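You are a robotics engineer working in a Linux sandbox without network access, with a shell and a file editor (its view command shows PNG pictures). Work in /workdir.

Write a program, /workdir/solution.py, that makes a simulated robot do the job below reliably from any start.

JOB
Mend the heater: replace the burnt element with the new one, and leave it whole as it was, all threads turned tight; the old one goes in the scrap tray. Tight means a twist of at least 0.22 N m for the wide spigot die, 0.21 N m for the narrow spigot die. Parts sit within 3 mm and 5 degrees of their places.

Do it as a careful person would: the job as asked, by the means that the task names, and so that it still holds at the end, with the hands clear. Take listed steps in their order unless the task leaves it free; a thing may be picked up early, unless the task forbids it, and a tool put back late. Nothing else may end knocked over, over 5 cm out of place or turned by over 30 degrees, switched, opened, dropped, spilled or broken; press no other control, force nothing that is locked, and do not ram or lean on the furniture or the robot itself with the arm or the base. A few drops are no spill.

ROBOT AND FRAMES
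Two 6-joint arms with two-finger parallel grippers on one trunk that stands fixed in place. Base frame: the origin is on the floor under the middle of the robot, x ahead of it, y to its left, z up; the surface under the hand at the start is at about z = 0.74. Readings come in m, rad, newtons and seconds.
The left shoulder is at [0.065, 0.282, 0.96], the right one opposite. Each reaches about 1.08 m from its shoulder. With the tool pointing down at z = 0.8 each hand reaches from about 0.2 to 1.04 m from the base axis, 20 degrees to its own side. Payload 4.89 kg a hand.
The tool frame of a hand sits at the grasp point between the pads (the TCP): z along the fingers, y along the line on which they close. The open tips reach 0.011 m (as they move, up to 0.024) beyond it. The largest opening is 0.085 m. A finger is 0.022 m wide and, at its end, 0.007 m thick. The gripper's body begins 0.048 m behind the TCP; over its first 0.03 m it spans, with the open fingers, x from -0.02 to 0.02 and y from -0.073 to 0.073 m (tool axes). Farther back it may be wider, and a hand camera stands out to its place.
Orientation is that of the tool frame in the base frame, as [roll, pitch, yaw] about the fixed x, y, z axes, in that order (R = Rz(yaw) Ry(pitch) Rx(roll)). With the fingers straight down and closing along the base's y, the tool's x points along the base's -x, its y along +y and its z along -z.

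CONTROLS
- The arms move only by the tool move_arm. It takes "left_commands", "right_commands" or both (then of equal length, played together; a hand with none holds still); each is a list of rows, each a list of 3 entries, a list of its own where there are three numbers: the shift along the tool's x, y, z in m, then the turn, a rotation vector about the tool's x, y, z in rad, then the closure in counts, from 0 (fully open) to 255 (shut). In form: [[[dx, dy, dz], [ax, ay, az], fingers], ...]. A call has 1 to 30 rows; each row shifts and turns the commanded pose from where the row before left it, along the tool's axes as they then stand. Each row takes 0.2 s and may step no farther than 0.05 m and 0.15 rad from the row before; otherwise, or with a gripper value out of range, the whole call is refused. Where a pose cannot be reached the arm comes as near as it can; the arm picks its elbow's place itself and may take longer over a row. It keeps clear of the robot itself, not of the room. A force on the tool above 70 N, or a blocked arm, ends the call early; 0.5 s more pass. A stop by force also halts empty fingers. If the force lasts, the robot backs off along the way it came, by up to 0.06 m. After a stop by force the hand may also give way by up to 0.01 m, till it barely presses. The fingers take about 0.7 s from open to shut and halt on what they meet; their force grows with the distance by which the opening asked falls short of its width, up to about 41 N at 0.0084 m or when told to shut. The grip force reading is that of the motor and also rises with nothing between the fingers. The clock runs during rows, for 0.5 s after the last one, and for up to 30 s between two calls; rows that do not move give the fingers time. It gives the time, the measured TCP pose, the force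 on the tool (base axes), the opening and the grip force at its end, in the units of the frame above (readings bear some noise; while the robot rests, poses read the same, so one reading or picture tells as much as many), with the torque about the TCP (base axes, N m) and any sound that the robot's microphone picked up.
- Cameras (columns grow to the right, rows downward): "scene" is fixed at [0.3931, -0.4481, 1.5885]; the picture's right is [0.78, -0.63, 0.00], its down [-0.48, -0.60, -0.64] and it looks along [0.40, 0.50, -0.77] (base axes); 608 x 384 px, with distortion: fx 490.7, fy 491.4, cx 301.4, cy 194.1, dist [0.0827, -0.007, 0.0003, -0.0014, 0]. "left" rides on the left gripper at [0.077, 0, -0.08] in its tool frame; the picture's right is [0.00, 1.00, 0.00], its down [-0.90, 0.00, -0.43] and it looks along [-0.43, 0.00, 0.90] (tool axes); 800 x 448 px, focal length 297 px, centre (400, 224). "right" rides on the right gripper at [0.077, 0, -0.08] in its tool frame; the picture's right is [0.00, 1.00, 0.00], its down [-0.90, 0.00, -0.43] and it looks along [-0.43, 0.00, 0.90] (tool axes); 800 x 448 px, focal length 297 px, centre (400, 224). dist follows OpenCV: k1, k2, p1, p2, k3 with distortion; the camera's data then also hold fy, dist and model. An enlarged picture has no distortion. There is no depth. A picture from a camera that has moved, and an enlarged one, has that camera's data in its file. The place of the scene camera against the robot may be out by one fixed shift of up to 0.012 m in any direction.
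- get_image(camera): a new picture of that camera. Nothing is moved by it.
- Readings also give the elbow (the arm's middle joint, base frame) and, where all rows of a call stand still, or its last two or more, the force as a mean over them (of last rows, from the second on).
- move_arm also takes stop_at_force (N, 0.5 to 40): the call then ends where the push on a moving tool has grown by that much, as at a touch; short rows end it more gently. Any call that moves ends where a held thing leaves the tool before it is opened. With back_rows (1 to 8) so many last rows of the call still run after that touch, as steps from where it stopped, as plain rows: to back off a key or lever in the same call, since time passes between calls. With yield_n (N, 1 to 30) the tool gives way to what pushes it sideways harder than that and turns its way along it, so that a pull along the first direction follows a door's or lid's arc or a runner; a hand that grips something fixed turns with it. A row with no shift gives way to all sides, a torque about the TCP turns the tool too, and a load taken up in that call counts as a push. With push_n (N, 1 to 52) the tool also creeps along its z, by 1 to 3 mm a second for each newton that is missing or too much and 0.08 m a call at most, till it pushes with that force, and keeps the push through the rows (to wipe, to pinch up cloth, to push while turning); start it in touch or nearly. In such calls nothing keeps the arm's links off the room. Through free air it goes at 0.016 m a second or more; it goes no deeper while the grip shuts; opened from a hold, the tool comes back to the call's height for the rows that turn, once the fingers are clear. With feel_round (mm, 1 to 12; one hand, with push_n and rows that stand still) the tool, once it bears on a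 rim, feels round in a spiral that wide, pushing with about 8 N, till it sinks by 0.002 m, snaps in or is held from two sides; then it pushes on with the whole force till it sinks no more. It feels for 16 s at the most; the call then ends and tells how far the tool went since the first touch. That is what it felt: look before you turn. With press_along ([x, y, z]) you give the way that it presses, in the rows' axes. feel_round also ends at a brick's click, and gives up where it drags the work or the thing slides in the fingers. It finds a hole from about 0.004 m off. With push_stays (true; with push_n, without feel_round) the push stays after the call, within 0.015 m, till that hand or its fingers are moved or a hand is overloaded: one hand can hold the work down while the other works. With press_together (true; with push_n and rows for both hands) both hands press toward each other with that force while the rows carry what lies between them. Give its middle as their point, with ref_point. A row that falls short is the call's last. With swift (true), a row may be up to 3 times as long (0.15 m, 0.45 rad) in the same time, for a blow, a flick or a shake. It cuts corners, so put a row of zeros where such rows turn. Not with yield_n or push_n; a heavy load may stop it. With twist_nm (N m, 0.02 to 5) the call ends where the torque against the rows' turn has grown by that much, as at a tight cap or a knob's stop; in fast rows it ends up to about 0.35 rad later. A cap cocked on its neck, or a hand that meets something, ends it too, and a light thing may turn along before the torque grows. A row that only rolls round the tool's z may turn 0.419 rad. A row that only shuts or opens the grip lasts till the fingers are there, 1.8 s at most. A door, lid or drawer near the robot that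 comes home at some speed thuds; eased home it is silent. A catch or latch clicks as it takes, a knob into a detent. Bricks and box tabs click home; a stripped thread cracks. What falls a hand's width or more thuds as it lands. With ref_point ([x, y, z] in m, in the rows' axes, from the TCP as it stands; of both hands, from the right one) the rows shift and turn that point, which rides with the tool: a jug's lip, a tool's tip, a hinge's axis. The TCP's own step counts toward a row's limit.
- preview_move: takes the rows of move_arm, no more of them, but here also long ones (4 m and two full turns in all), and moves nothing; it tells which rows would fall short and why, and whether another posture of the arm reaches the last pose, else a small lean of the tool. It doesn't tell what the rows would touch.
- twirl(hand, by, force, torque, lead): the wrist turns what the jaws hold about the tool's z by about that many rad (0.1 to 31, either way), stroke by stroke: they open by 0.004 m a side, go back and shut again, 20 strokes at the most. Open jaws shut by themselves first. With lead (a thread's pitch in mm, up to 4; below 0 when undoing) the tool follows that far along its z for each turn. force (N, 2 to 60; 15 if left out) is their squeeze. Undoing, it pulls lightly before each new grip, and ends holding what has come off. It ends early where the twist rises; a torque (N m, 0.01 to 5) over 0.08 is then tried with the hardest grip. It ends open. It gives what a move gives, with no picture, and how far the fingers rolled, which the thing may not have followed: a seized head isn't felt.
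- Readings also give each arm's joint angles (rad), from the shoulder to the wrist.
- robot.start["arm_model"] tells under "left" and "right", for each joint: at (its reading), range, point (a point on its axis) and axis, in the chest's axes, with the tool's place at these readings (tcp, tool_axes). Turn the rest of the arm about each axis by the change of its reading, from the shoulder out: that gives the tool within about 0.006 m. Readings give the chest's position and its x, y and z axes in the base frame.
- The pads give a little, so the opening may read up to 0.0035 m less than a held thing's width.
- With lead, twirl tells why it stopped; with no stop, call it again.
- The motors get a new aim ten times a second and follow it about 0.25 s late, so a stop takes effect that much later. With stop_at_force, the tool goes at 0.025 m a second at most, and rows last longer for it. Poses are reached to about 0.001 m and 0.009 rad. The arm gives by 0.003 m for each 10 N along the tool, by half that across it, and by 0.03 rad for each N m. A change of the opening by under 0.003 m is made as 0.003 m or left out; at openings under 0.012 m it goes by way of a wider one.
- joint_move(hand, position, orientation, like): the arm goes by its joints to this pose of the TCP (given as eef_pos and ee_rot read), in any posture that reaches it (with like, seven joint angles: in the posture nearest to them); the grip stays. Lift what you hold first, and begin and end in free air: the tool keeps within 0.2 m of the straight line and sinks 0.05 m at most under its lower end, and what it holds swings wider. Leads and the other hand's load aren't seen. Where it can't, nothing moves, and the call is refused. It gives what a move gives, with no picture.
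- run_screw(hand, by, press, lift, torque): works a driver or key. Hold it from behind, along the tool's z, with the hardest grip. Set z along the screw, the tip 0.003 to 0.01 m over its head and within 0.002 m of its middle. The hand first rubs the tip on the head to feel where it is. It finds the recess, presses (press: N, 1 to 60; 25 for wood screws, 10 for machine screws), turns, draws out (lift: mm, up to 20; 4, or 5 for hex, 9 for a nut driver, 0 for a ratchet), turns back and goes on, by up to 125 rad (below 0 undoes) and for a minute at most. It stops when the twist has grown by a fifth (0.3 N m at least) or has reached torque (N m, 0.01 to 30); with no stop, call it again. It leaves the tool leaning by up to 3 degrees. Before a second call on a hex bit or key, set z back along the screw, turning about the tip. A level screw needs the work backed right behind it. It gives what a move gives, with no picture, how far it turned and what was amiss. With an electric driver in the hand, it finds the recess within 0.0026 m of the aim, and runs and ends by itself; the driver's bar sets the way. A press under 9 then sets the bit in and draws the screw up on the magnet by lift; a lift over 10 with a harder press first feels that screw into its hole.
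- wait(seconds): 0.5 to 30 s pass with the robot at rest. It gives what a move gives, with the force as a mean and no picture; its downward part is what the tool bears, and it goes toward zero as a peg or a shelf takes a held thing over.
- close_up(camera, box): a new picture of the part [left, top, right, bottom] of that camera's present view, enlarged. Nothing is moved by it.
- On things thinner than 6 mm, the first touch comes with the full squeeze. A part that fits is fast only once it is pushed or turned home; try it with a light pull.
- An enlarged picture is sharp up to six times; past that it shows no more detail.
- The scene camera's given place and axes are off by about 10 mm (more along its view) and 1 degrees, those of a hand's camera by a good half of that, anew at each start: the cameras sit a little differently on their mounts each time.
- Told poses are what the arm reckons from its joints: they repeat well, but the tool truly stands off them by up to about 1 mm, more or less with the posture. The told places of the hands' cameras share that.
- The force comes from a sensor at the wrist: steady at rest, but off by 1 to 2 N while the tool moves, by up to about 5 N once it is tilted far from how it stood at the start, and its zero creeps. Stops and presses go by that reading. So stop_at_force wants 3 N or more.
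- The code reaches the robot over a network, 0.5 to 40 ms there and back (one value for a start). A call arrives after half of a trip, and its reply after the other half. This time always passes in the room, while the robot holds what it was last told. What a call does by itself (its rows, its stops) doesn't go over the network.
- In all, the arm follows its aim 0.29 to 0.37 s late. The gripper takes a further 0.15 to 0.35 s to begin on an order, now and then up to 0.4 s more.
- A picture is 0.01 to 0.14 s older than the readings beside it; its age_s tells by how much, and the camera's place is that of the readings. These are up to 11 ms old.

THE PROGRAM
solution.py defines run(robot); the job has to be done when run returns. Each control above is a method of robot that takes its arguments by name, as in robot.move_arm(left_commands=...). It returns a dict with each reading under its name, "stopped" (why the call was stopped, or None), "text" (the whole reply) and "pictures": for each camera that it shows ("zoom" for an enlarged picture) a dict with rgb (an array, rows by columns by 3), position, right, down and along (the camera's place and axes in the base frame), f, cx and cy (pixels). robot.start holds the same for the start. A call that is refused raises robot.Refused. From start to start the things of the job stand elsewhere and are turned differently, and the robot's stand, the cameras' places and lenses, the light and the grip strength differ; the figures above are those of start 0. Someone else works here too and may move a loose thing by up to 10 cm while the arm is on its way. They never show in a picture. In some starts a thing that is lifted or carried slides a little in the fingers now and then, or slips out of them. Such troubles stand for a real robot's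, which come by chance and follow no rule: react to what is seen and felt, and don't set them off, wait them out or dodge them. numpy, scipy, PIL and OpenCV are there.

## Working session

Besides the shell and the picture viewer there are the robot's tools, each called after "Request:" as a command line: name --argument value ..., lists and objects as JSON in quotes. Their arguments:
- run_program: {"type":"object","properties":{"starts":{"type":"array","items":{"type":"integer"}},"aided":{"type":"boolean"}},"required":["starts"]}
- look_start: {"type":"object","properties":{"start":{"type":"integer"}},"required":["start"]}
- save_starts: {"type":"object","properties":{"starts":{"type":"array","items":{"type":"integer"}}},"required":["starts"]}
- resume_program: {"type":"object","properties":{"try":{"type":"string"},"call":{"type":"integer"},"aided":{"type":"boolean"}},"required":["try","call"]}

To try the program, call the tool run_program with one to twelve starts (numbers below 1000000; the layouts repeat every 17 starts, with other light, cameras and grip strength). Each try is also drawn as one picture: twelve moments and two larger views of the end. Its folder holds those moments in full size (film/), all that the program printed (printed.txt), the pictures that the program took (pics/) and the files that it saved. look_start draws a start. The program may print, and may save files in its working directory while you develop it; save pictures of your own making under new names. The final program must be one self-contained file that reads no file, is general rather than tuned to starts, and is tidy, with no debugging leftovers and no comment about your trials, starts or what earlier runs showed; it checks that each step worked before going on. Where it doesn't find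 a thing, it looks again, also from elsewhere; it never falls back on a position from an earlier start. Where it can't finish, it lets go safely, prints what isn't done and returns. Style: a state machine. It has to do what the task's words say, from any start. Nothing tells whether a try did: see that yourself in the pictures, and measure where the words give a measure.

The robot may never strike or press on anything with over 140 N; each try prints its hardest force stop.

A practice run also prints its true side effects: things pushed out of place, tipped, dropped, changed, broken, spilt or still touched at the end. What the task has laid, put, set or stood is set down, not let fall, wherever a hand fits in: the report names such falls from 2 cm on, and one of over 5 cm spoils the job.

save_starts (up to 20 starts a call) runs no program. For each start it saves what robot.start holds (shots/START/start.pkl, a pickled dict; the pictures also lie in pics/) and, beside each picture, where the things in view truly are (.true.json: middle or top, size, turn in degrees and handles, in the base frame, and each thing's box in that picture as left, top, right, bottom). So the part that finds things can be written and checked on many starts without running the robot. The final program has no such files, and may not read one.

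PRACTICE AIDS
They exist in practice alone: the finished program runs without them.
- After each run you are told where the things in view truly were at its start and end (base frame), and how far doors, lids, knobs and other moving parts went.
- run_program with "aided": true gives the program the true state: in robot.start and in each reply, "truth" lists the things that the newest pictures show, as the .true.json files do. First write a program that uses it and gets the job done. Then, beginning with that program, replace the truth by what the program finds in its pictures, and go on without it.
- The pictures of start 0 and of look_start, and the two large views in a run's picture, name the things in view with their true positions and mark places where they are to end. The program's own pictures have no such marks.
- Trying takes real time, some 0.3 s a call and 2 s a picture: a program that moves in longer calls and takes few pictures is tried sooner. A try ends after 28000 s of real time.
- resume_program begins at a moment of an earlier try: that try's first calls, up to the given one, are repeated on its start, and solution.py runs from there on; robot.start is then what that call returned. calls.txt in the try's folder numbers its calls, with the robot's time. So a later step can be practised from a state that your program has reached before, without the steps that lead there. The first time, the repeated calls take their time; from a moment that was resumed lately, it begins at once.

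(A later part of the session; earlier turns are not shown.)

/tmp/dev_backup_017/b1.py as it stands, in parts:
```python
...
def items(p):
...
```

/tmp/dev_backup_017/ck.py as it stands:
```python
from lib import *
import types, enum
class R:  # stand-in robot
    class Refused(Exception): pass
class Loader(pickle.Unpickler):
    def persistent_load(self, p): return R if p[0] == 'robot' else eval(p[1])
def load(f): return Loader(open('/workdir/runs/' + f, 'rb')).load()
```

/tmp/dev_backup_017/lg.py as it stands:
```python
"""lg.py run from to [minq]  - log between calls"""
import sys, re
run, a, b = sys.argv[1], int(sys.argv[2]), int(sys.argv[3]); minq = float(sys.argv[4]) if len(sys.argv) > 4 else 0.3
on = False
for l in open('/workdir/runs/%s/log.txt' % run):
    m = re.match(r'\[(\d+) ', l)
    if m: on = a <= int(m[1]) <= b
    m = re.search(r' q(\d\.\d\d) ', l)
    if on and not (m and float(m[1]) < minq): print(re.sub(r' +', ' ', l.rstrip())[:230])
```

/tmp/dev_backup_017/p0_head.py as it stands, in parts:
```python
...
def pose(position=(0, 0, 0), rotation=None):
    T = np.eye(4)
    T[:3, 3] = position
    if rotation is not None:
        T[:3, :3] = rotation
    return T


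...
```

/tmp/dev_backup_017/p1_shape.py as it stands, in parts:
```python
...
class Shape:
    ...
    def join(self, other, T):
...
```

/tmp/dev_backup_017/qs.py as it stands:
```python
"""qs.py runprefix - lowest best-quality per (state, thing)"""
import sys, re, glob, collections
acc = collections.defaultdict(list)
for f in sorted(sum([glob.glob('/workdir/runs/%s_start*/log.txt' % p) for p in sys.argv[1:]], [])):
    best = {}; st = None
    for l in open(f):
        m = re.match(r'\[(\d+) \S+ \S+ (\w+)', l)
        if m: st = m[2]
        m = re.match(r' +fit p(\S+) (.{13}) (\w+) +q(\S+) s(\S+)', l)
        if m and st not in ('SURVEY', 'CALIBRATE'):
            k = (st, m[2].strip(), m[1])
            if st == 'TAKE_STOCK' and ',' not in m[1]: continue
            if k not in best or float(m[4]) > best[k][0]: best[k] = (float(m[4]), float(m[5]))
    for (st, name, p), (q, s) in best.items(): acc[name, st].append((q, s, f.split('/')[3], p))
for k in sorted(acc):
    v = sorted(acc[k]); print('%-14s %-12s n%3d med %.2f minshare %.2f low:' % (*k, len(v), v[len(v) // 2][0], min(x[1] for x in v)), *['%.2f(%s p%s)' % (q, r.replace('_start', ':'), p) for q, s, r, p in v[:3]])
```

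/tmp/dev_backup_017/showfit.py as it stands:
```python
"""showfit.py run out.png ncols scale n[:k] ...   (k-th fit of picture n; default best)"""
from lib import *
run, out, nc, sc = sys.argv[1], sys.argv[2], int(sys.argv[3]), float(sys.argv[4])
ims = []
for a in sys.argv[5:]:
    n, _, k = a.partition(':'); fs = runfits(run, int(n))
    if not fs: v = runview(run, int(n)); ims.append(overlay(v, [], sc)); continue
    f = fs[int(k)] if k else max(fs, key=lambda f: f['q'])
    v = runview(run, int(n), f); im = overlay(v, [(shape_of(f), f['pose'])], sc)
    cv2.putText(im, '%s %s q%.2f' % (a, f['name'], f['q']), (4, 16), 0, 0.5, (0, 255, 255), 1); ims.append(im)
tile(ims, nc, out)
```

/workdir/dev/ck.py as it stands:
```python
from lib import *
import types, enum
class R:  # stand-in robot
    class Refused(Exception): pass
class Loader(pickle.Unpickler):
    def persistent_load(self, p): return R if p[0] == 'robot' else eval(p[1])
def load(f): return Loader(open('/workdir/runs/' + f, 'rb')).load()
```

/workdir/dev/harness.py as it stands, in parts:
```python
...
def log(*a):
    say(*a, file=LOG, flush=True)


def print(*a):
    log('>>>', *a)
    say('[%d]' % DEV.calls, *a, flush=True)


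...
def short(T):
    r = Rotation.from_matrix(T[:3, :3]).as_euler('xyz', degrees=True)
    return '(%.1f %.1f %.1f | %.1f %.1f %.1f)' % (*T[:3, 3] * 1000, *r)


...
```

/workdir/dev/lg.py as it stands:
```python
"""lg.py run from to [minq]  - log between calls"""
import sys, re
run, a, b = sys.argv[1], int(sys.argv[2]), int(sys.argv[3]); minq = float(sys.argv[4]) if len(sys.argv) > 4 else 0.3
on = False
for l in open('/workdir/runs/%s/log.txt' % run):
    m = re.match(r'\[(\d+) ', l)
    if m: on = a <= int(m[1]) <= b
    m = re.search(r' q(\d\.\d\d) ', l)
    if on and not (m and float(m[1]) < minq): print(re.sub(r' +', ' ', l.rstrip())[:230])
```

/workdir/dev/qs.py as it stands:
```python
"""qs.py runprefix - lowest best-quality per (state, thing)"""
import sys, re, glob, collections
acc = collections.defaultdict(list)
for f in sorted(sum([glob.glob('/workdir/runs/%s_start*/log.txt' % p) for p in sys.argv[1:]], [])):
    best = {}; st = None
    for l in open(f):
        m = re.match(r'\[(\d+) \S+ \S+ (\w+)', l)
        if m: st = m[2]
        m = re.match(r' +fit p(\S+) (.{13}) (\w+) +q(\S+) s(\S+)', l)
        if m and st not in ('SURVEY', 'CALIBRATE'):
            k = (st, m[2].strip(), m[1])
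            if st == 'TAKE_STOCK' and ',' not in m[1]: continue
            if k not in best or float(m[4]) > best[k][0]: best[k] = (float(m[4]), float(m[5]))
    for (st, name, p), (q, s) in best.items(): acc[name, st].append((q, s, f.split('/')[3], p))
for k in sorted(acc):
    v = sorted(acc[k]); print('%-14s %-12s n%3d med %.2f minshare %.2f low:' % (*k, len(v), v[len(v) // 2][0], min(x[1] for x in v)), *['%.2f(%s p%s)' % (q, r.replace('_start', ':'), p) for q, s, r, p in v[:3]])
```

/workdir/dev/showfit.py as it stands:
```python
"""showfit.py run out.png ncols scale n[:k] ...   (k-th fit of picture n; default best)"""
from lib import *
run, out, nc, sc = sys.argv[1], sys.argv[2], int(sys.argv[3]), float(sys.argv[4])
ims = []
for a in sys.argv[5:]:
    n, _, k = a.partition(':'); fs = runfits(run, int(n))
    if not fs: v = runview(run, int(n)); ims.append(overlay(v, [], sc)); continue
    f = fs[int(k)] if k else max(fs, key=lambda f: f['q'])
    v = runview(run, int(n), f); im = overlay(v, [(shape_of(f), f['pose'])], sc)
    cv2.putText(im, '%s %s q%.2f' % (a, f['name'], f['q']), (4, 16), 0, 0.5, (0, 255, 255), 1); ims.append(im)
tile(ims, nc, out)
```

```bash
cd /workdir; python3 dev/lg.py 018_start108 120 270 0.3 | cut -c1-200 | head -90; grep -o "^\[[0-9]* .*" runs/018_start108/log.txt | awk '{print $4,$5,$6,$7,$8}' | sort | uniq -c | sort -rn | head -14
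```

```text
[121 t204 r370] TAKE wide die MAT left
[130 t215 r384] UNSCREW wide die MAT left
 free? 1.4
[157 t267 r511] LIFT wide die MAT left
 free? 0.8
 fit p26 wide die IN_GRIP q0.53 s0.76 (683.7 39.7 819.9 | 0.1 -0.3 148.3) d=[-0.4 0.3 -0.2 0.3 0.9 -0. ] col=[101 77 38]
 fit p26 wide die SLID q0.66 s0.78 (683.3 39.9 818.8 | 0.2 0.1 148.3) d=[-0. 0.4 -1.3 1.5 8.7 0.1] col=[99 75 39]
[160 t269 r517] SET_DOWN wide die MAT left
 !! call 161 stopped in row 9 (left hand): the held thing left the tool; the commanded pose is now the measured one
>>> SET_DOWN: the left hand was stopped on its way
[161 t272 r523] RECOVER wide die MAT left
[162 t274 r525] TAKE_STOCK wide die MAT left
 fit p27 wide die ASKEW q0.51 s1.00 (606.3 60.7 762.0 | -6.1 -0.8 97.0) d=[ -0.5 -1.6 11.8 -106.7 -13.2 -0. ] col=[186 140 62]
 fit p28,29 wide die ASKEW q0.32 s1.00 (605.5 60.1 756.6 | -5.6 3.0 96.6) d=[-0.5 1.4 -5.3 9.4 66.4 -0. ] col=[181 139 68]
 fit p30 wide die ASKEW q0.53 s1.00 (603.3 65.6 761.9 | -16.2 -5.6 -179.2) d=[ 1.4 -4.6 11.7 -281.9 -98.7 0. ] col=[208 162 86]
 fit p31,32 wide die ASKEW q0.34 s1.00 (608.2 68.3 759.3 | -21.9 7.2 176.2) d=[ -5.2 -1.9 -2.7 -98.3 236.6 -3.7] col=[192 149 76]
 fit p33 wide die LEVEL q0.32 s1.00 (604.2 57.6 750.3 | -0.0 -0.0 110.8) d=[-3. 1.7 0.1 -0. -0. -0. ] col=[191 146 70]
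 fit p33 wide die ASKEW q0.39 s1.00 (605.4 59.8 758.4 | 4.2 4.0 110.9) d=[-1.4 -0.3 8.2 72.5 69.7 -0.3] col=[195 149 73]
 fit p27,30,33 wide die ASKEW q0.73 s1.00 (605.2 60.5 780.2 | 179.2 0.6 67.6) d=[ 0.5 1. 3.9 -14. 304. -0.1] col=[196 150 75]
 fit p34,35 wide die ASKEW q0.60 s1.00 (604.9 60.1 779.8 | -179.9 -0.0 67.6) d=[-0.5 -0.1 0.4 16.3 10.2 -0. ] col=[147 110 48]
[181 t318 r591] CHOOSE wide die MAT left
[181 t318 r591] PLAN wide die MAT left
[181 t318 r595] AIM wide die MAT left
 fit p36,37 wide die ASKEW q0.58 s0.97 (605.0 60.5 780.1 | 179.9 0.1 180.0) d=[-0.1 0.4 -0.3 -0.4 -3.6 0. ] col=[194 147 63]
[186 t328 r607] TAKE wide die MAT left
 fit p38 wide die BETWEEN_PADS q0.84 s0.20 (604.7 60.2 780.1 | 179.9 0.1 180.0) d=[ 0.3 -0.3 -0. 0.3 0.2 0.2] col=None
[191 t333 r613] TAKE_STOCK wide die MAT left
 fit p39 wide die LEVEL q0.36 s1.00 (608.2 60.3 750.3 | 0.0 -0.0 110.8) d=[-1.4 -2.9 0.1 0. -0. -0. ] col=[218 171 97]
 fit p39 wide die ASKEW q0.47 s1.00 (605.1 60.0 760.6 | -5.8 1.7 110.7) d=[ -0.5 0.2 10.4 -100.7 30. 0.1] col=[220 174 99]
 fit p39 wide die ASKEW q0.48 s1.00 (604.3 59.7 761.9 | -4.0 3.4 124.5) d=[ -4.2 -8.2 11.7 -69.9 59.1 -0. ] col=[221 174 99]
 fit p40,41 wide die ASKEW q0.30 s1.00 (605.4 60.3 757.0 | -4.2 4.6 124.4) d=[ 0.1 -0.9 -5. -3.7 21.4 -0. ] col=[184 141 68]
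 fit p42 wide die LEVEL q0.34 s1.00 (605.9 64.2 750.2 | -0.0 -0.0 110.8) d=[ 3.1 -2.1 -0. -0. -0. 0. ] col=[204 158 86]
 fit p42 wide die ASKEW q0.58 s1.00 (605.7 64.8 761.9 | -8.0 -13.9 111.8) d=[ 3.8 -2.2 11.7 -137.4 -243.7 0.2] col=[207 162 88]
 fit p43,44 wide die ASKEW q0.33 s1.00 (608.3 69.0 758.7 | -16.6 -17.8 114.7) d=[ 2. -3.4 -4.3 -136. -76.1 34.1] col=[182 140 72]
 fit p45 wide die LEVEL q0.32 s1.00 (605.6 58.2 750.3 | -0.0 -0.0 124.6) d=[-2.2 0.9 0.1 -0. -0. -0. ] col=[201 157 84]
 fit p45 wide die ASKEW q0.45 s1.00 (605.3 60.4 760.5 | 2.1 5.9 124.7) d=[ -0.2 -0.1 10.3 36.5 102.9 0. ] col=[202 157 84]
 fit p46,47 wide die ASKEW q0.33 s1.00 (605.3 59.6 756.5 | 1.0 6.3 124.7) d=[ -0.3 0.3 -4.1 -18.7 6.3 0. ] col=[160 121 55]
 fit p39,42,45 wide die ASKEW q0.65 s1.00 (605.1 60.2 779.9 | 179.8 -0.6 67.5) d=[ -1.1 -0.2 4.2 -4.1 -303.6 -0. ] col=[200 156 85]
 fit p39,42,45 wide die ASKEW q0.64 s1.00 (605.0 60.3 779.8 | 178.2 -0.4 56.3) d=[ 0.3 0.9 4.9 283.6 7.6 -0.3] col=[200 156 84]
 fit p39,42,45 wide die ASKEW q0.65 s1.00 (605.1 60.2 779.9 | -179.5 -0.0 123.8) d=[ -0.8 0.7 4.2 -305.3 0.1 -0.1] col=[201 156 84]
 fit p39,42,45 wide die ASKEW q0.65 s1.00 (605.1 60.2 779.9 | 180.0 -0.3 -0.0) d=[ 2.1 2.3 0.3 -0.7 4.7 0. ] col=[200 155 83]
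 fit p39,42,45 wide die ASKEW q0.65 s1.00 (605.1 60.3 779.9 | 180.0 0.6 33.8) d=[ 0.7 0.8 4.2 -0.3 303.8 0. ] col=[201 156 84]
 fit p39,42,45 wide die ASKEW q0.64 s1.00 (605.1 60.3 779.8 | 179.8 1.1 157.5) d=[ -1. 0.8 4.9 -4.4 295.6 0. ] col=[199 156 85]
 fit p39,42,45 wide die ASKEW q0.64 s1.00 (605.0 60.2 779.7 | 179.9 1.9 168.8) d=[ -2.7 -1. -4.9 -1.8 280.5 -0.1] col=[200 157 84]
 fit p39,42,45 wide die ASKEW q0.65 s1.00 (605.1 60.2 779.7 | 178.9 0.4 123.7) d=[ 0.3 2.1 -5.2 295.1 -6.5 0.5] col=[201 157 85]
 fit p39,42,45 wide die ASKEW q0.36 s1.00 (606.9 60.2 756.5 | -6.0 3.9 110.5) d=[ -0.9 -1.6 6.3 -104.7 68.6 -0.6] col=[201 157 82]
 fit p39,42,45 wide die ASKEW q0.65 s1.00 (605.1 60.2 779.7 | 179.8 -1.3 11.2) d=[ 2.7 -0.5 -5. -3.6 -292.2 0.1] col=[201 157 84]
 fit p39,42,45 wide die ASKEW q0.66 s1.00 (605.2 60.2 779.9 | 180.0 -0.5 146.2) d=[ 3.6 -0.7 -4.8 -0.5 -304.6 -0.1] col=[200 156 83]
 fit p39,42,45 wide die ASKEW q0.66 s1.00 (605.2 60.2 779.9 | -179.5 0.0 56.2) d=[ -0.7 -3.6 -4.8 -305.5 -0.7 0.2] col=[199 156 83]
 fit p39,42,45 wide die ASKEW q0.66 s1.00 (605.1 60.2 779.9 | 179.8 -0.0 64.3) d=[ 0.6 2. 10.3 -3.5 0.1 0. ] col=[200 156 85]
 fit p39,42,45 wide die ASKEW q0.65 s1.00 (605.1 60.2 779.8 | 179.9 -0.2 38.6) d=[-1.7 -1. -9.6 -1.8 3.3 -0. ] col=[201 157 84]
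 fit p39,42,45 wide die ASKEW q0.46 s1.00 (603.3 59.5 780.2 | 163.0 -15.4 73.3) d=[ 1.9 1.8 -4.7 13.2 -47.5 -0.2] col=[202 158 87]
 fit p39,42,45 wide die ASKEW q0.48 s1.00 (604.5 60.1 782.5 | -168.3 -9.2 2.4) d=[ 1.4 0.4 2.9 -99.7 -159.4 0. ] col=[200 156 87]
 fit p39,42,45 wide die ASKEW q0.38 s1.00 (611.4 58.7 758.8 | -18.8 1.0 79.3) d=[ -1. -0.3 2.1 -14.5 13.7 14.1] col=[200 155 81]
 fit p39,42,45 wide die ASKEW q0.36 s1.00 (611.5 58.7 758.8 | 4.5 18.4 -179.0) d=[-0.1 1.8 2.2 72.5 8. 16. ] col=[201 156 82]
 fit p39,42,45 wide die ASKEW q0.39 s1.00 (607.6 66.2 758.7 | 6.9 -17.6 43.5) d=[ -1.2 2.3 2.6 111.7 5.8 -25.9] col=[200 154 80]
 fit p39,42,45 wide die ASKEW q0.65 s1.00 (605.1 60.3 780.0 | -179.3 -1.0 172.3) d=[ -2. 1.2 4.3 -292.2 -302.4 -0.3] col=[200 156 83]
 fit p39,42,45 wide die ASKEW q0.38 s1.00 (606.8 58.7 782.9 | -165.3 12.4 8.9) d=[ 0.5 2.3 1.2 -50.4 102. 0. ] col=[200 156 85]
 fit p39,42,45 wide die ASKEW q0.65 s1.00 (605.1 60.2 780.0 | -178.7 -0.8 108.9) d=[ -0.7 1.7 4.5 -280.9 -305.4 -0.5] col=[201 157 85]
 fit p39,42,45 wide die ASKEW q0.47 s1.00 (602.9 59.1 780.6 | 155.5 4.4 124.6) d=[ -0.2 0.8 5.8 202. -87.7 -0.7] col=[201 157 87]
 fit p39,42,45 wide die ASKEW q0.48 s1.00 (605.5 59.2 776.3 | -165.8 -5.1 -176.3) d=[ 2.6 -2.4 0.1 -53.6 -233.3 1.4] col=[199 155 81]
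 fit p39,42,45 wide die ASKEW q0.46 s1.00 (603.0 58.9 780.6 | 174.1 -23.8 41.7) d=[ 0.9 -0.1 5.8 -108. -212.9 -1.3] col=[201 157 87]
 fit p39,42,45 wide die ASKEW q0.48 s1.00 (603.8 62.4 780.4 | 154.7 3.4 40.4) d=[ 1.6 -0.2 5.3 188.5 -68.9 -0.3] col=[200 156 85]
 fit p39,42,45 wide die ASKEW q0.41 s1.00 (607.9 54.7 758.9 | -17.6 5.0 44.1) d=[-2.1 1.3 -7.8 7.9 88.4 12.4] col=[201 157 84]
 fit p39,42,45 wide die ASKEW q0.41 s1.00 (607.9 54.6 758.9 | 2.3 18.3 124.8) d=[ 2.6 -0.2 -7.3 34.9 5.5 17.7] col=[201 157 84]
 fit p39,42,45 wide die ASKEW q0.41 s1.00 (604.6 66.6 758.9 | 18.5 0.5 0.2) d=[ 1.5 -1.3 -7.7 8.5 9.7 0. ] col=[203 157 84]
 fit p39,42,45 wide die ASKEW q0.48 s1.00 (603.5 62.2 780.8 | -175.6 24.1 137.3) d=[ -0. 1.8 5. 80.4 208. -2.5] col=[201 156 85]
 fit p39,42,45 wide die ASKEW q0.40 s1.00 (606.5 54.5 758.7 | 14.4 9.7 160.3) d=[ -4. -3.6 3.3 -66.2 176.9 -0.7] col=[201 157 85]
 fit p39,42,45 wide die ASKEW q0.39 s1.00 (607.6 66.4 758.8 | 15.7 -11.6 11.6) d=[ -1.2 0.3 -0. -36. 112.7 -15.8] col=[201 157 81]
 fit p39,42,45 wide die ASKEW q0.40 s1.00 (607.6 66.4 758.9 | -9.2 -17.2 94.5) d=[ -2.3 4.9 -8.9 148.9 15.7 -9.1] col=[202 157 82]
 fit p39,42,45 wide die ASKEW q0.66 s1.00 (605.1 60.3 780.0 | 179.9 0.6 90.0) d=[ 1.3 2. 14.5 -2.7 303. -0. ] col=[200 155 83]
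 fit p39,42,45 wide die ASKEW q0.38 s1.00 (611.5 62.2 758.5 | -9.7 16.7 167.5) d=[ 2.1 5.3 -9.3 154.3 -15.1 -36.8] col=[202 157 82]
 fit p39,42,45 wide die ASKEW q0.65 s1.00 (605.0 60.2 779.9 | 179.9 -1.2 -0.0) d=[ -1.6 0.3 14.5 -1.5 -292.7 0.1] col=[200 156 83]
 fit p39,42,45 wide die ASKEW q0.45 s1.00 (602.5 61.6 780.8 | 171.0 -25.7 -2.9) d=[ -0.1 0.4 4.8 131.2 -184.4 0.3] col=[201 157 88]
 fit p39,42,45 wide die ASKEW q0.41 s1.00 (608.0 54.6 758.9 | 16.1 10.4 175.9) d=[ 4.9 -1.9 -9. -15.8 -147.5 -28. ] col=[200 156 84]
 fit p39,42,45 wide die ASKEW q0.66 s1.00 (605.0 60.2 779.9 | 178.9 -0.1 78.8) d=[ 1.3 -1.9 14.4 294.4 2.2 0. ] col=[200 156 84]
 fit p39,42,45 wide die ASKEW q0.40 s1.00 (607.5 66.7 759.0 | -2.4 -20.1 74.5) d=[ -2.8 -0.2 -2.3 -38.4 276.5 12.3] col=[201 156 81]
 fit p39,42,45 wide die ASKEW q0.38 s1.00 (611.5 58.7 758.6 | -4.6 -18.3 1.0) d=[ 1.3 -1.8 12.2 -74.4 -6.7 16.3] col=[200 156 82]
 fit p39,42,45 wide die ASKEW q0.47 s1.00 (604.6 60.0 783.5 | 170.5 -8.1 114.0) d=[ -1. -0.3 12.1 137.6 -177.4 0.8] col=[201 157 85]
 fit p39,42,45 wide die ASKEW q0.45 s1.00 (602.6 61.6 780.8 | -171.2 25.7 177.1) d=[ 0.2 -0.4 4.9 -134.5 184.1 0.1] col=[201 157 88]
 fit p39,42,45 wide die ASKEW q0.48 s1.00 (604.6 60.4 782.1 | -169.8 9.4 177.9) d=[ -0.1 1.3 13.7 -127.6 154.3 -2.3] col=[200 157 85]
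 fit p39,42,45 wide die ASKEW q0.51 s1.00 (604.7 60.2 780.2 | 170.9 11.6 127.9) d=[ 1.1 -1.9 15.2 150.6 111.3 11.6] col=[200 157 85]
 fit p39,42,45 wide die ASKEW q0.41 s1.00 (604.9 53.5 759.1 | 20.2 -0.1 179.6) d=[ 0.1 -4. -1.3 -276. -5.1 -5.3] col=[201 156 84]
 fit p39,42,45 wide die ASKEW q0.44 s1.00 (603.0 62.0 780.9 | 178.4 24.6 148.3) d=[ -3.4 0.4 -5.1 -29.7 199.2 1.2] col=[202 158 88]
 fit p48,49 wide die ASKEW q0.61 s1.00 (605.2 60.0 779.7 | -179.9 -0.1 146.2) d=[-0.1 -0.1 0.2 1.5 -7. -0. ] col=[184 139 67]
[215 t393 r713] CHOOSE wide die MAT left
[215 t393 r714] PLAN wide die MAT left
[215 t393 r718] AIM wide die MAT left
 fit p50,51 wide die ASKEW q0.57 s0.97 (604.9 60.5 780.1 | 179.9 0.1 180.0) d=[ 0.3 0.4 -0.4 -0.5 -5. 0. ] col=[179 136 57]
[220 t404 r728] TAKE wide die MAT left
     59 PLAN wide die MAT left
     59 CHOOSE wide die MAT left
     59 AIM wide die MAT left
     58 TAKE_STOCK wide die MAT left
     58 TAKE wide die MAT left
      1 VERIFY narrow die MAT left
      1 UNSCREW wide die MAT left
      1 UNSCREW narrow die MAT left
      1 TAKE_STOCK narrow die MAT left
      1 TAKE_STOCK None None right 
      1 TAKE narrow die MAT left
      1 SURVEY None None right 
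      1 SET_DOWN wide die MAT left
      1 SET_DOWN narrow die MAT leftTraceback (most recent call last):
  File "/workdir/dev/lg.py", line 9, in <module>
    if on and not (m and float(m[1]) < minq): print(re.sub(r' +', ' ', l.rstrip())[:230])
                                              ~~~~~^^^^^^^^^^^^^^^^^^^^^^^^^^^^^^^^^^^^^^
BrokenPipeError: [Errno 32] Broken pipe
```

View /workdir/runs/018_start108/film.png

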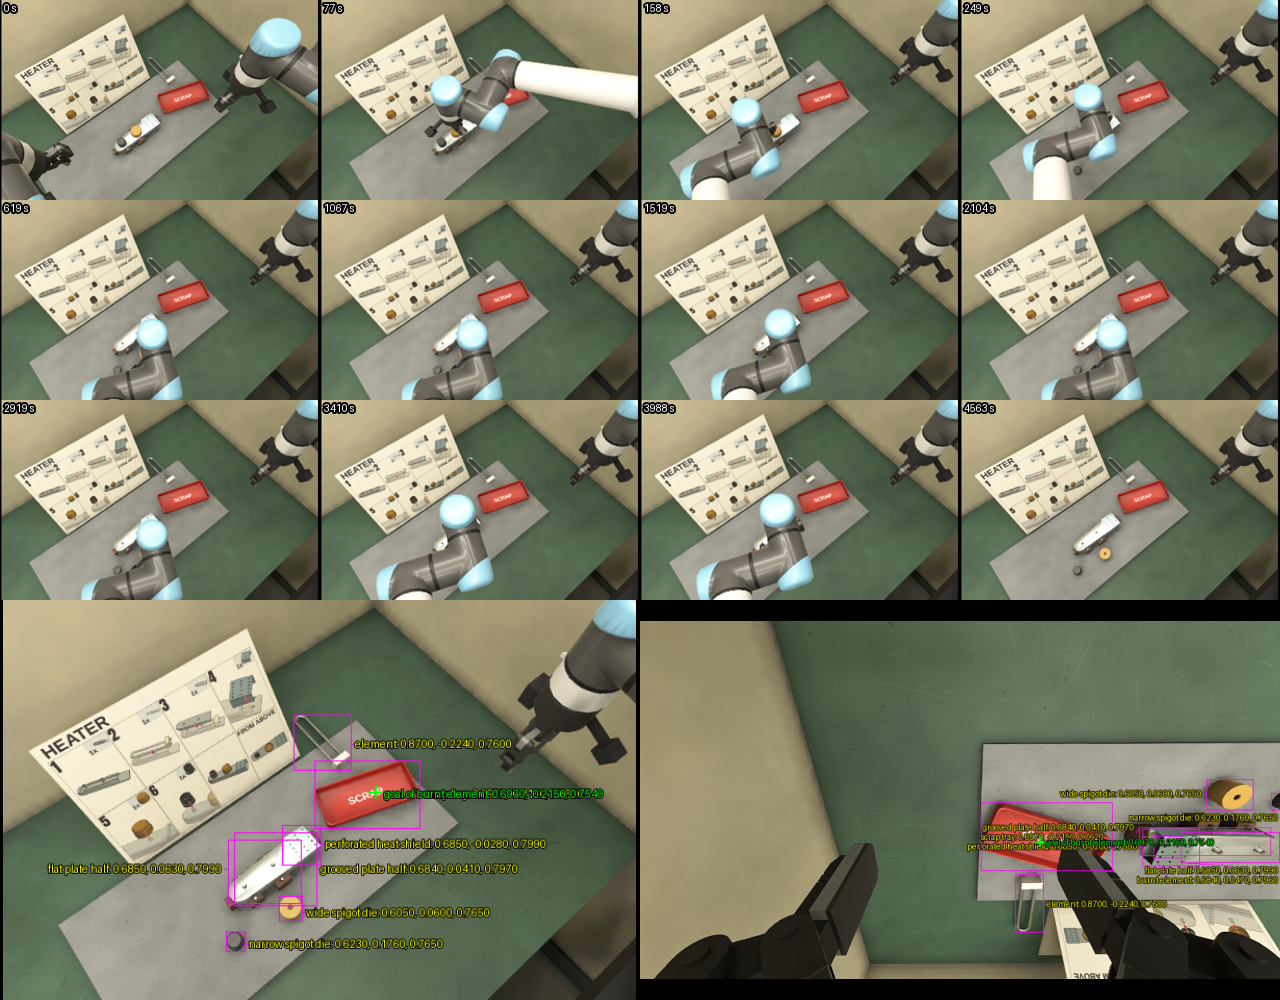

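```bash
cd /workdir/dev; python3 showfit.py 018_start108 ../pics/a.png 2 1 36 38; python3 lg.py 018_start109 335 400 0.4 | cut -c1-230 | head -40; python3 - <<'E'
from ck import *
job,*_=load('018_start108/ck/186_TAKE.pkl'); g=job.grasp; print(g._replace(tool=short(job.part.pose@g.tool)), short(job.place))
E
```

```text
[339 t505 r964] LIFT flat plate HEATER left
 free? 1.8
 fit p63 flat plate IN_GRIP q0.76 s0.90 (576.3 277.7 785.0 | -0.0 -0.0 90.8) d=[ 0.1 -0.2 0. -0.5 0.1 0.9] col=[113 112 105]
 fit p63 flat plate SLID q0.76 s0.90 (576.3 277.8 785.0 | -0.3 0.0 90.8) d=[ 0.1 -0.3 0.1 -4.4 0.2 1. ] col=[113 112 105]
[342 t508 r972] SEAT flat plate HEATER left
 fit p64 flat plate IN_GRIP q0.77 s0.89 (683.1 39.2 819.3 | 0.1 -0.3 90.3) d=[ 0.1 0.3 0.1 -0.1 0.3 -1.4] col=[85 87 79]
 fit p64 flat plate SLID q0.77 s0.89 (683.1 39.3 819.3 | -0.3 -0.2 90.3) d=[ 0.1 0.3 0.1 -5.8 0.9 -1.8] col=[85 87 79]
 seat 3.0729 [ 0.3 -0.5 1.3]
 !! call 349 the left tool went since the first touch: [-0.001, -0.0013, 0.0001] | stopped in row 3 (left hand): it sank and bears again, or is held from two sides; the commanded pose is now the measured one
 felt 3.1729 [ -1.5932 0.912 -22.7 ] [ 0.6 -0.2 -1.8] the left tool went since the first touch: [-0.001, -0.0013, 0.0001] | stopped in row 3 (left hand): it sank and bears again, or is held from two sides; the commanded pose is no
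 !! call 350 the left tool went since the first touch: [0.0023, 0.0014, 0.0] | stopped in row 3 (left hand): it sank and bears again, or is held from two sides; the commanded pose is now the measured one
 felt 3.3729 [ -0.0113 -1.4999 -22.5 ] [-2.2 1.1 0.7] the left tool went since the first touch: [0.0023, 0.0014, 0.0] | stopped in row 3 (left hand): it sank and bears again, or is held from two sides; the commanded pose is now th
 felt 4.0729 [ -1.7932 0.9135 -21.8 ] [-1.2 -1.2 7.7] the left tool went since the first touch: [-0.0021, -0.0015, 0.001]
 !! call 352 the left tool went since the first touch: [0.0019, 0.0011, 0.0004] | stopped in row 3 (left hand): it sank and bears again, or is held from two sides; the commanded pose is now the measured one
 felt 4.2729 [ -0.6075 -0.9954 -21.6 ] [-0.3 0.3 1.8] the left tool went since the first touch: [0.0019, 0.0011, 0.0004] | stopped in row 3 (left hand): it sank and bears again, or is held from two sides; the commanded pose is now
>>> SEAT: the flat plate does not go onto its seat
[352 t554 r1145] RECOVER flat plate HEATER left
[354 t557 r1157] SET_DOWN flat plate MAT left
 fit p65 flat plate IN_GRIP q0.75 s0.89 (578.3 278.4 785.5 | -0.1 0.1 90.9) d=[-0.4 -0.2 0.2 -0.2 -0.9 5.2] col=[108 107 102]
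 fit p65 flat plate SLID q0.76 s0.89 (578.4 278.4 785.7 | -0.6 -0.7 90.8) d=[ -0.3 -0.2 0.5 -9.6 -15.2 4.7] col=[110 110 101]
[362 t570 r1180] VERIFY flat plate MAT left
 fit p66,67 flat plate LEVEL q0.82 s0.96 (577.8 279.5 749.4 | -0.0 -0.0 90.7) d=[ 0.6 -0.2 -0.6 -0.1 -0.3 1. ] col=[184 185 180]
[366 t573 r1184] TAKE_STOCK flat plate MAT left
[366 t573 r1184] CHOOSE flat plate MAT left
[366 t573 r1184] PLAN flat plate HEATER left
[366 t573 r1184] SIGHT flat plate HEATER left
 fit p68 heater IN_FIXTURE q0.71 s1.00 (684.6 39.8 780.0 | -0.0 -0.0 89.9) d=[ 0.2 -0.2 0. -0. -0. -9.2] col=[110 104 90]
[369 t577 r1189] PLAN flat plate HEATER left
[369 t577 r1189] AIM flat plate HEATER left
 fit p69,70 flat plate LEVEL q0.83 s0.96 (577.9 279.3 749.5 | 0.0 -0.0 90.7) d=[-0.2 -0.1 -0.5 0. -0.4 0.4] col=[180 181 175]
[374 t582 r1195] TAKE flat plate HEATER left
 fit p71 flat plate BETWEEN_PADS q0.75 s1.00 (577.8 279.2 749.5 | -0.0 -0.0 90.7) d=[-0.1 0.1 -0. -0.2 -0.3 0.4] col=[137 138 131]
 fit p71 flat plate ASKEW q0.76 s1.00 (577.9 279.2 749.5 | -1.5 -0.1 90.7) d=[ -0. -0.1 0. -25.9 -1.8 -0.5] col=[142 142 134]
 fit p72 flat plate BETWEEN_PADS q0.74 s0.89 (578.1 279.0 749.5 | -0.0 -0.0 90.8) d=[-0.3 -0.2 0. -0.3 -0.3 2.6] col=[125 125 115]
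 fit p72 flat plate ASKEW q0.73 s0.89 (578.2 279.0 749.6 | -1.5 -0.1 90.8) d=[ -0.3 -0.4 0. -25.9 -0.9 2. ] col=[139 138 130]
[385 t593 r1211] LIFT flat plate HEATER left
 free? 1.6
 fit p73 flat plate IN_GRIP q0.77 s0.88 (578.5 279.0 785.1 | -0.1 0.0 90.9) d=[-0.1 -0.7 0.2 -1. 0.7 1. ] col=[108 107 99]
 fit p73 flat plate SLID q0.76 s0.88 (578.5 279.0 785.2 | -0.5 0.0 90.9) d=[-0.1 -0.8 0.3 -8.2 1.3 1.2] col=[112 112 104]
[388 t596 r1217] SEAT flat plate HEATER left
Grasp(tool='(610.8 60.5 783.1 | -179.9 29.9 0.0)', width=0.040100000000000004, opening=0.05310000000000001, backing=np.float64(0.03551217782649107), lean=150, yaw=180, cost=150.0) (565.5 -186.1 771.1 | 0.0 90.0 0.0)<sys>:0: UserWarning: Gimbal lock detected. Setting third angle to zero since it is not possible to uniquely determine all angles.
```

View /workdir/pics/a.png

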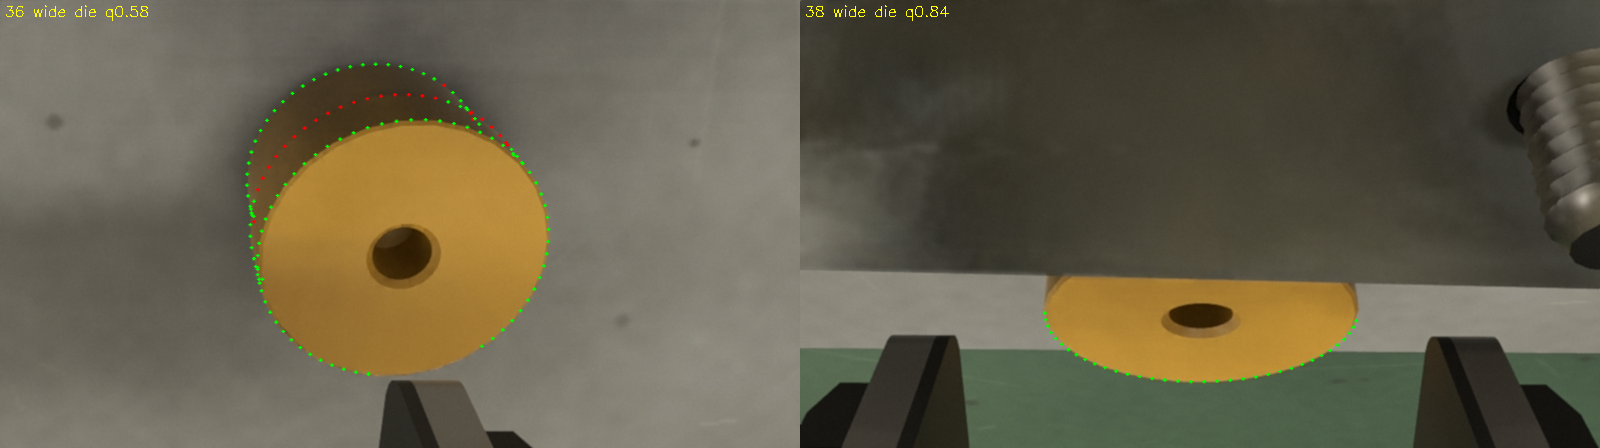

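```bash
cd /workdir/dev; cat > seats.py <<'E'
import re, sys, glob, collections
D = collections.defaultdict(list)
for f in sorted(sum((glob.glob('/workdir/runs/%s*/log.txt' % r) for r in sys.argv[1:]), [])):
    part = None
    for l in open(f):
        m = re.match(r'\[\d+ t\d+ r\d+\] (\w+) (\w+ \w+)', l)
        if m: part = m[2]
        m = re.match(r' +(seat|felt) (\S+)', l)
        if m:
            if m[1] == 'seat': D[part].append([f.split('/')[3].replace('start', '')])
            D[part][-1].append('%.1f' % float(m[2]))
for p, v in D.items(): print(p, len(v), '| direct:', sorted(float(x[1]) for x in v if len(x) == 2)[::3], '| felt:', [' '.join(x) for x in v if len(x) > 2])
E
python3 seats.py 016 017 018; python3 qs.py 018 2>&1 | tail -32 | cut -c1-200
```

```text
new element 25 | direct: [-1.8, -1.4, -0.9, -0.6, -0.0] | felt: ['016_0 4.9 -1.6', '016_10 2.2 -1.8', '016_12 4.7 -1.5', '016_15 5.7 -1.2', '016_3 5.1 -2.1', '017_16 5.0 -0.6', '017_7 4.7 -0.5', '018_100 3.4 -2.8', '018_103 4.3 -1.3', '018_109 3.4 -0.6']
flat plate 25 | direct: [-0.7, -0.5, -0.4, -0.2, -0.1, -0.1, -0.0, 7.4] | felt: ['016_15 2.8 -0.6', '018_109 3.1 3.2 3.4 4.1 4.3', '018_109 3.8 2.9 -1.0']
heat shield 31 | direct: [-0.6, -0.5, -0.4, -0.1, -0.1] | felt: ['016_13 5.1 -0.4', '016_14 15.1 4.5', '016_14 15.6 4.7', '016_14 5.3 -0.1', '016_3 1.5 -1.8', '016_3 1.4 -0.6', '016_4 14.7 4.8', '016_4 15.3 4.4', '016_4 15.7 4.6', '016_4 15.1 4.6', '017_16 15.0 1.3 -0.5', '017_4 5.7 -0.0', '018_102 15.2 4.2 -0.6', '018_105 4.9 -0.5', '018_106 1.8 -1.5', '018_109 15.0 3.9 -0.7', '018_110 15.4 4.3 -1.9']
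wide die 23 | direct: [-0.7, -0.5, -0.4, -0.2, -0.2, -0.1, -0.1, 0.1] | felt: []
narrow die 23 | direct: [-0.5, -0.3, -0.2, -0.1, -0.1, 0.1, 0.1, 0.3] | felt: ['017_4 2.6 -0.4']
heat shield    LIFT         n 22 med 0.82 minshare 0.89 low: 0.76(018:105 p31) 0.77(018:104 p31) 0.78(018:103 p31)
heat shield    SEAT         n 11 med 0.77 minshare 0.89 low: 0.76(018:103 p73) 0.77(018:104 p73) 0.77(018:105 p82)
heat shield    SET_DOWN     n 11 med 0.83 minshare 0.89 low: 0.81(018:103 p32) 0.81(018:110 p32) 0.82(018:102 p32)
heat shield    TAKE         n 22 med 0.88 minshare 0.89 low: 0.80(018:102 p71) 0.81(018:110 p71) 0.82(018:105 p80)
heat shield    VERIFY       n 22 med 0.89 minshare 0.95 low: 0.76(018:100 p74,75) 0.78(018:102 p74,75) 0.78(018:104 p74,75)
heater         AIM          n 57 med 0.78 minshare 0.66 low: 0.52(018:109 p35) 0.64(018:110 p25) 0.65(018:108 p20)
heater         CHECK        n 11 med 0.75 minshare 1.00 low: 0.62(018:109 p108) 0.63(018:104 p98) 0.70(018:111 p105)
heater         SIGHT        n 58 med 0.76 minshare 0.58 low: 0.51(018:109 p58) 0.56(018:101 p58) 0.62(018:106 p68)
leaflet        FIND_LEAFLET n 12 med 0.93 minshare 0.77 low: 0.74(018:106 p14) 0.89(018:108 p13) 0.91(018:107 p13)
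narrow die     AIM          n 11 med 0.70 minshare 0.95 low: 0.65(018:107 p86,87) 0.66(018:109 p96,97) 0.67(018:110 p86,87)
narrow die     LIFT         n 23 med 0.71 minshare 0.65 low: 0.56(018:109 p21) 0.56(018:110 p21) 0.59(018:111 p21)
narrow die     SEAT         n 11 med 0.70 minshare 0.65 low: 0.66(018:110 p91) 0.68(018:107 p91) 0.68(018:101 p91)
narrow die     SET_DOWN     n 12 med 0.72 minshare 0.66 low: 0.70(018:107 p22) 0.70(018:109 p22) 0.70(018:110 p22)
narrow die     TAKE         n 22 med 0.73 minshare 0.65 low: 0.59(018:110 p88) 0.64(018:107 p88) 0.64(018:109 p98)
narrow die     VERIFY       n 23 med 0.66 minshare 0.79 low: 0.54(018:102 p92,93) 0.59(018:105 p101,102) 0.59(018:110 p92,93)
new element    AIM          n 13 med 0.64 minshare 0.84 low: 0.59(018:103 p50,51) 0.60(018:107 p50,51) 0.61(018:110 p50,51)
new element    LIFT         n 12 med 0.70 minshare 0.56 low: 0.59(018:110 p54) 0.59(018:107 p54) 0.59(018:103 p54)
new element    SEAT         n 11 med 0.76 minshare 0.56 low: 0.65(018:110 p55) 0.67(018:102 p55) 0.68(018:103 p55)
new element    TAKE         n 25 med 0.68 minshare 0.52 low: 0.00(018:111 p52) 0.51(018:110 p53) 0.56(018:106 p54)
new element    TAKE_STOCK   n 14 med 0.69 minshare 0.93 low: 0.60(018:109 p18,19) 0.62(018:104 p18,19) 0.62(018:105 p56,57)
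new element    VERIFY       n 11 med 0.77 minshare 0.85 low: 0.70(018:105 p65,66) 0.76(018:103 p56,57) 0.77(018:107 p56,57)
scrap tray     CHECK        n 11 med 0.97 minshare 1.00 low: 0.97(018:100 p94,95) 0.97(018:101 p94,95) 0.97(018:102 p94,95)
scrap tray     SIGHT        n 11 med 0.97 minshare 1.00 low: 0.97(018:100 p40,41) 0.97(018:101 p40,41) 0.97(018:102 p40,41)
scrap tray     TAKE_STOCK   n 12 med 0.97 minshare 0.99 low: 0.97(018:108 p15,16) 0.97(018:100 p15,16) 0.97(018:101 p15,16)
scrap tray     VERIFY       n 11 med 0.97 minshare 0.74 low: 0.96(018:110 p47,48) 0.97(018:104 p47,48) 0.97(018:107 p47,48)
wide die       AIM          n 69 med 0.58 minshare 0.96 low: 0.56(018:108 p146,147) 0.57(018:108 p132,133) 0.57(018:108 p300,301)
wide die       LIFT         n 23 med 0.74 minshare 0.72 low: 0.66(018:108 p26) 0.69(018:101 p26) 0.69(018:110 p26)
wide die       SEAT         n 11 med 0.71 minshare 0.74 low: 0.61(018:109 p92) 0.61(018:110 p82) 0.68(018:107 p82)
wide die       SET_DOWN     n 11 med 0.76 minshare 0.74 low: 0.70(018:110 p27) 0.71(018:109 p27) 0.75(018:101 p27)
wide die       TAKE         n 79 med 0.82 minshare 0.19 low: 0.64(018:107 p79) 0.64(018:109 p89) 0.66(018:110 p79)
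wide die       TAKE_STOCK   n284 med 0.35 minshare 1.00 low: 0.29(018:108 p386,387) 0.29(018:108 p442,443) 0.29(018:108 p470,471)
wide die       VERIFY       n 22 med 0.70 minshare 0.79 low: 0.64(018:102 p83,84) 0.65(018:105 p92,93) 0.65(018:107 p83,84)
```

```bash
cd /workdir/dev; python3 - <<'E'
import re, glob
for f in sorted(glob.glob('/workdir/runs/01[78]*/log.txt')):
    part=None; last=None
    for l in open(f):
        m = re.match(r'\[\d+ t\d+ r\d+\] (\w+) (\w+ \w+)', l)
        if m:
            if last: print(f.split('/')[3], part, last)
            part=m[2]; last=None
        m = re.match(r' +felt (\S+) \[(.*?)\]', l)
        if m: last=(last or '')+' | h%.1f (%s)'%(float(m[1]), ' '.join('%.1f'%float(x) for x in m[2].split()[:2]))
E
grep -A6 "calibrated left" ../runs/018_start109/log.txt | sed 's/  */ /g' | cut -c1-120; grep -h "heater .*IN_FIXTURE" ../runs/018_start109/log.txt | sed 's/  */ /g' | cut -c1-110; python3 showfit.py 018_start109 ../pics/a.png 2 1 35 58 64 68
```

```text
017_start16 new element  | h-0.6 (-0.7 0.1)
017_start16 heat shield  | h1.3 (-0.7 0.9) | h-0.5 (0.8 0.3)
017_start4 heat shield  | h-0.0 (0.4 1.1)
017_start4 narrow die  | h-0.4 (-1.1 -1.8)
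017_start7 new element  | h-0.5 (-2.5 -0.3)
018_start100 new element  | h-2.8 (-3.7 0.8)
018_start102 heat shield  | h4.2 (-1.0 2.0) | h-0.6 (-0.5 -1.6)
018_start103 new element  | h-1.3 (0.8 0.6)
018_start105 heat shield  | h-0.5 (-1.3 -0.3)
018_start106 heat shield  | h-1.5 (-0.8 0.9)
018_start109 new element  | h-0.6 (-2.2 0.6)
018_start109 flat plate  | h3.2 (-1.6 0.9) | h3.4 (-0.0 -1.5) | h4.1 (-1.8 0.9) | h4.3 (-0.6 -1.0)
018_start109 flat plate  | h2.9 (-0.9 -1.1) | h-1.0 (-1.2 -1.4)
018_start109 heat shield  | h3.9 (0.4 -3.0) | h-0.7 (-0.0 1.0)
018_start110 heat shield  | h4.3 (0.4 3.2) | h-1.9 (-1.5 -0.3)
 calibrated left q0.75 (684.0 39.8 780.0 | 0.0 0.0 89.9) [-1.4 3.5 6.7 8.8 -2.4 -7.3]
 view 3 q0.86 [ 0.01 0.03 -0.06]
 view 4 q0.72 [-0.06 -0.04 0.47]
 view 5 q0.67 [ 0.09 -0.05 -0.37]
 view 6 q0.70 [-0.09 0.11 0.5 ]
 view 7 q0.79 [ 0.05 -0. -0.19]
 fit p8 heater ROUGH q0.86 s1.00 (689.7 37.7 775.6 | -0.2 0.4 90.4) d=[ 1.2 0.3 -4.4 -3.2 7. -20.4] col=[150 120 67]
 fit p20 heater IN_FIXTURE q0.69 s1.00 (683.9 39.7 780.0 | 0.0 0.0 89.9) d=[ 0. 0.4 0. 0. 0. -1. ] col=[135 10
 fit p25 heater IN_FIXTURE q0.67 s0.98 (684.1 39.6 780.0 | 0.0 0.0 89.9) d=[-0.1 -0.2 0. 0. 0. 0.4] col=[88 64
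 fit p30 heater IN_FIXTURE q0.79 s1.00 (684.6 39.1 780.0 | 0.0 0.0 90.9) d=[-0.5 -0.6 -0. 0. 0. 17.6] col=[198
 fit p35 heater IN_FIXTURE q0.52 s1.00 (684.4 39.6 780.0 | -0.0 -0.0 90.3) d=[ 0.4 0.3 -0. -0. -0. -10.7] col=
 fit p42 heater IN_FIXTURE q0.82 s0.70 (684.6 39.9 780.0 | -0.0 -0.0 90.4) d=[ 0.4 -0.2 -0. -0. -0. 2.5] col=[
 fit p49 heater IN_FIXTURE q0.87 s0.63 (684.8 39.6 780.0 | -0.0 -0.0 90.5) d=[-0.3 -0.2 -0. -0. -0. 0.4] col=[
 fit p58 heater IN_FIXTURE q0.51 s1.00 (684.4 39.6 780.0 | -0.0 -0.0 90.4) d=[-0. 0.4 -0. -0. -0. -0.7] col=[1
 fit p68 heater IN_FIXTURE q0.71 s1.00 (684.6 39.8 780.0 | -0.0 -0.0 89.9) d=[ 0.2 -0.2 0. -0. -0. -9.2] col=[
 fit p77 heater IN_FIXTURE q0.75 s1.00 (685.4 39.5 780.0 | 0.0 0.0 89.7) d=[-0.4 -0.9 -0. 0. 0. -3.4] col=[191
 fit p86 heater IN_FIXTURE q0.67 s0.99 (683.5 39.5 780.0 | 0.0 0.0 90.7) d=[ 0.1 1.9 0. 0. 0. 16.7] col=[121 1
 fit p95 heater IN_FIXTURE q0.67 s0.97 (683.3 39.9 780.0 | 0.0 0.0 89.2) d=[ 0.4 0.2 0. 0. 0. -25.9] col=[135 
 fit p108 heater IN_FIXTURE q0.62 s1.00 (683.6 40.0 780.0 | 0.0 -0.0 89.0) d=[ 0.1 -0.4 -0. 0. -0. -2.3] col=[
```

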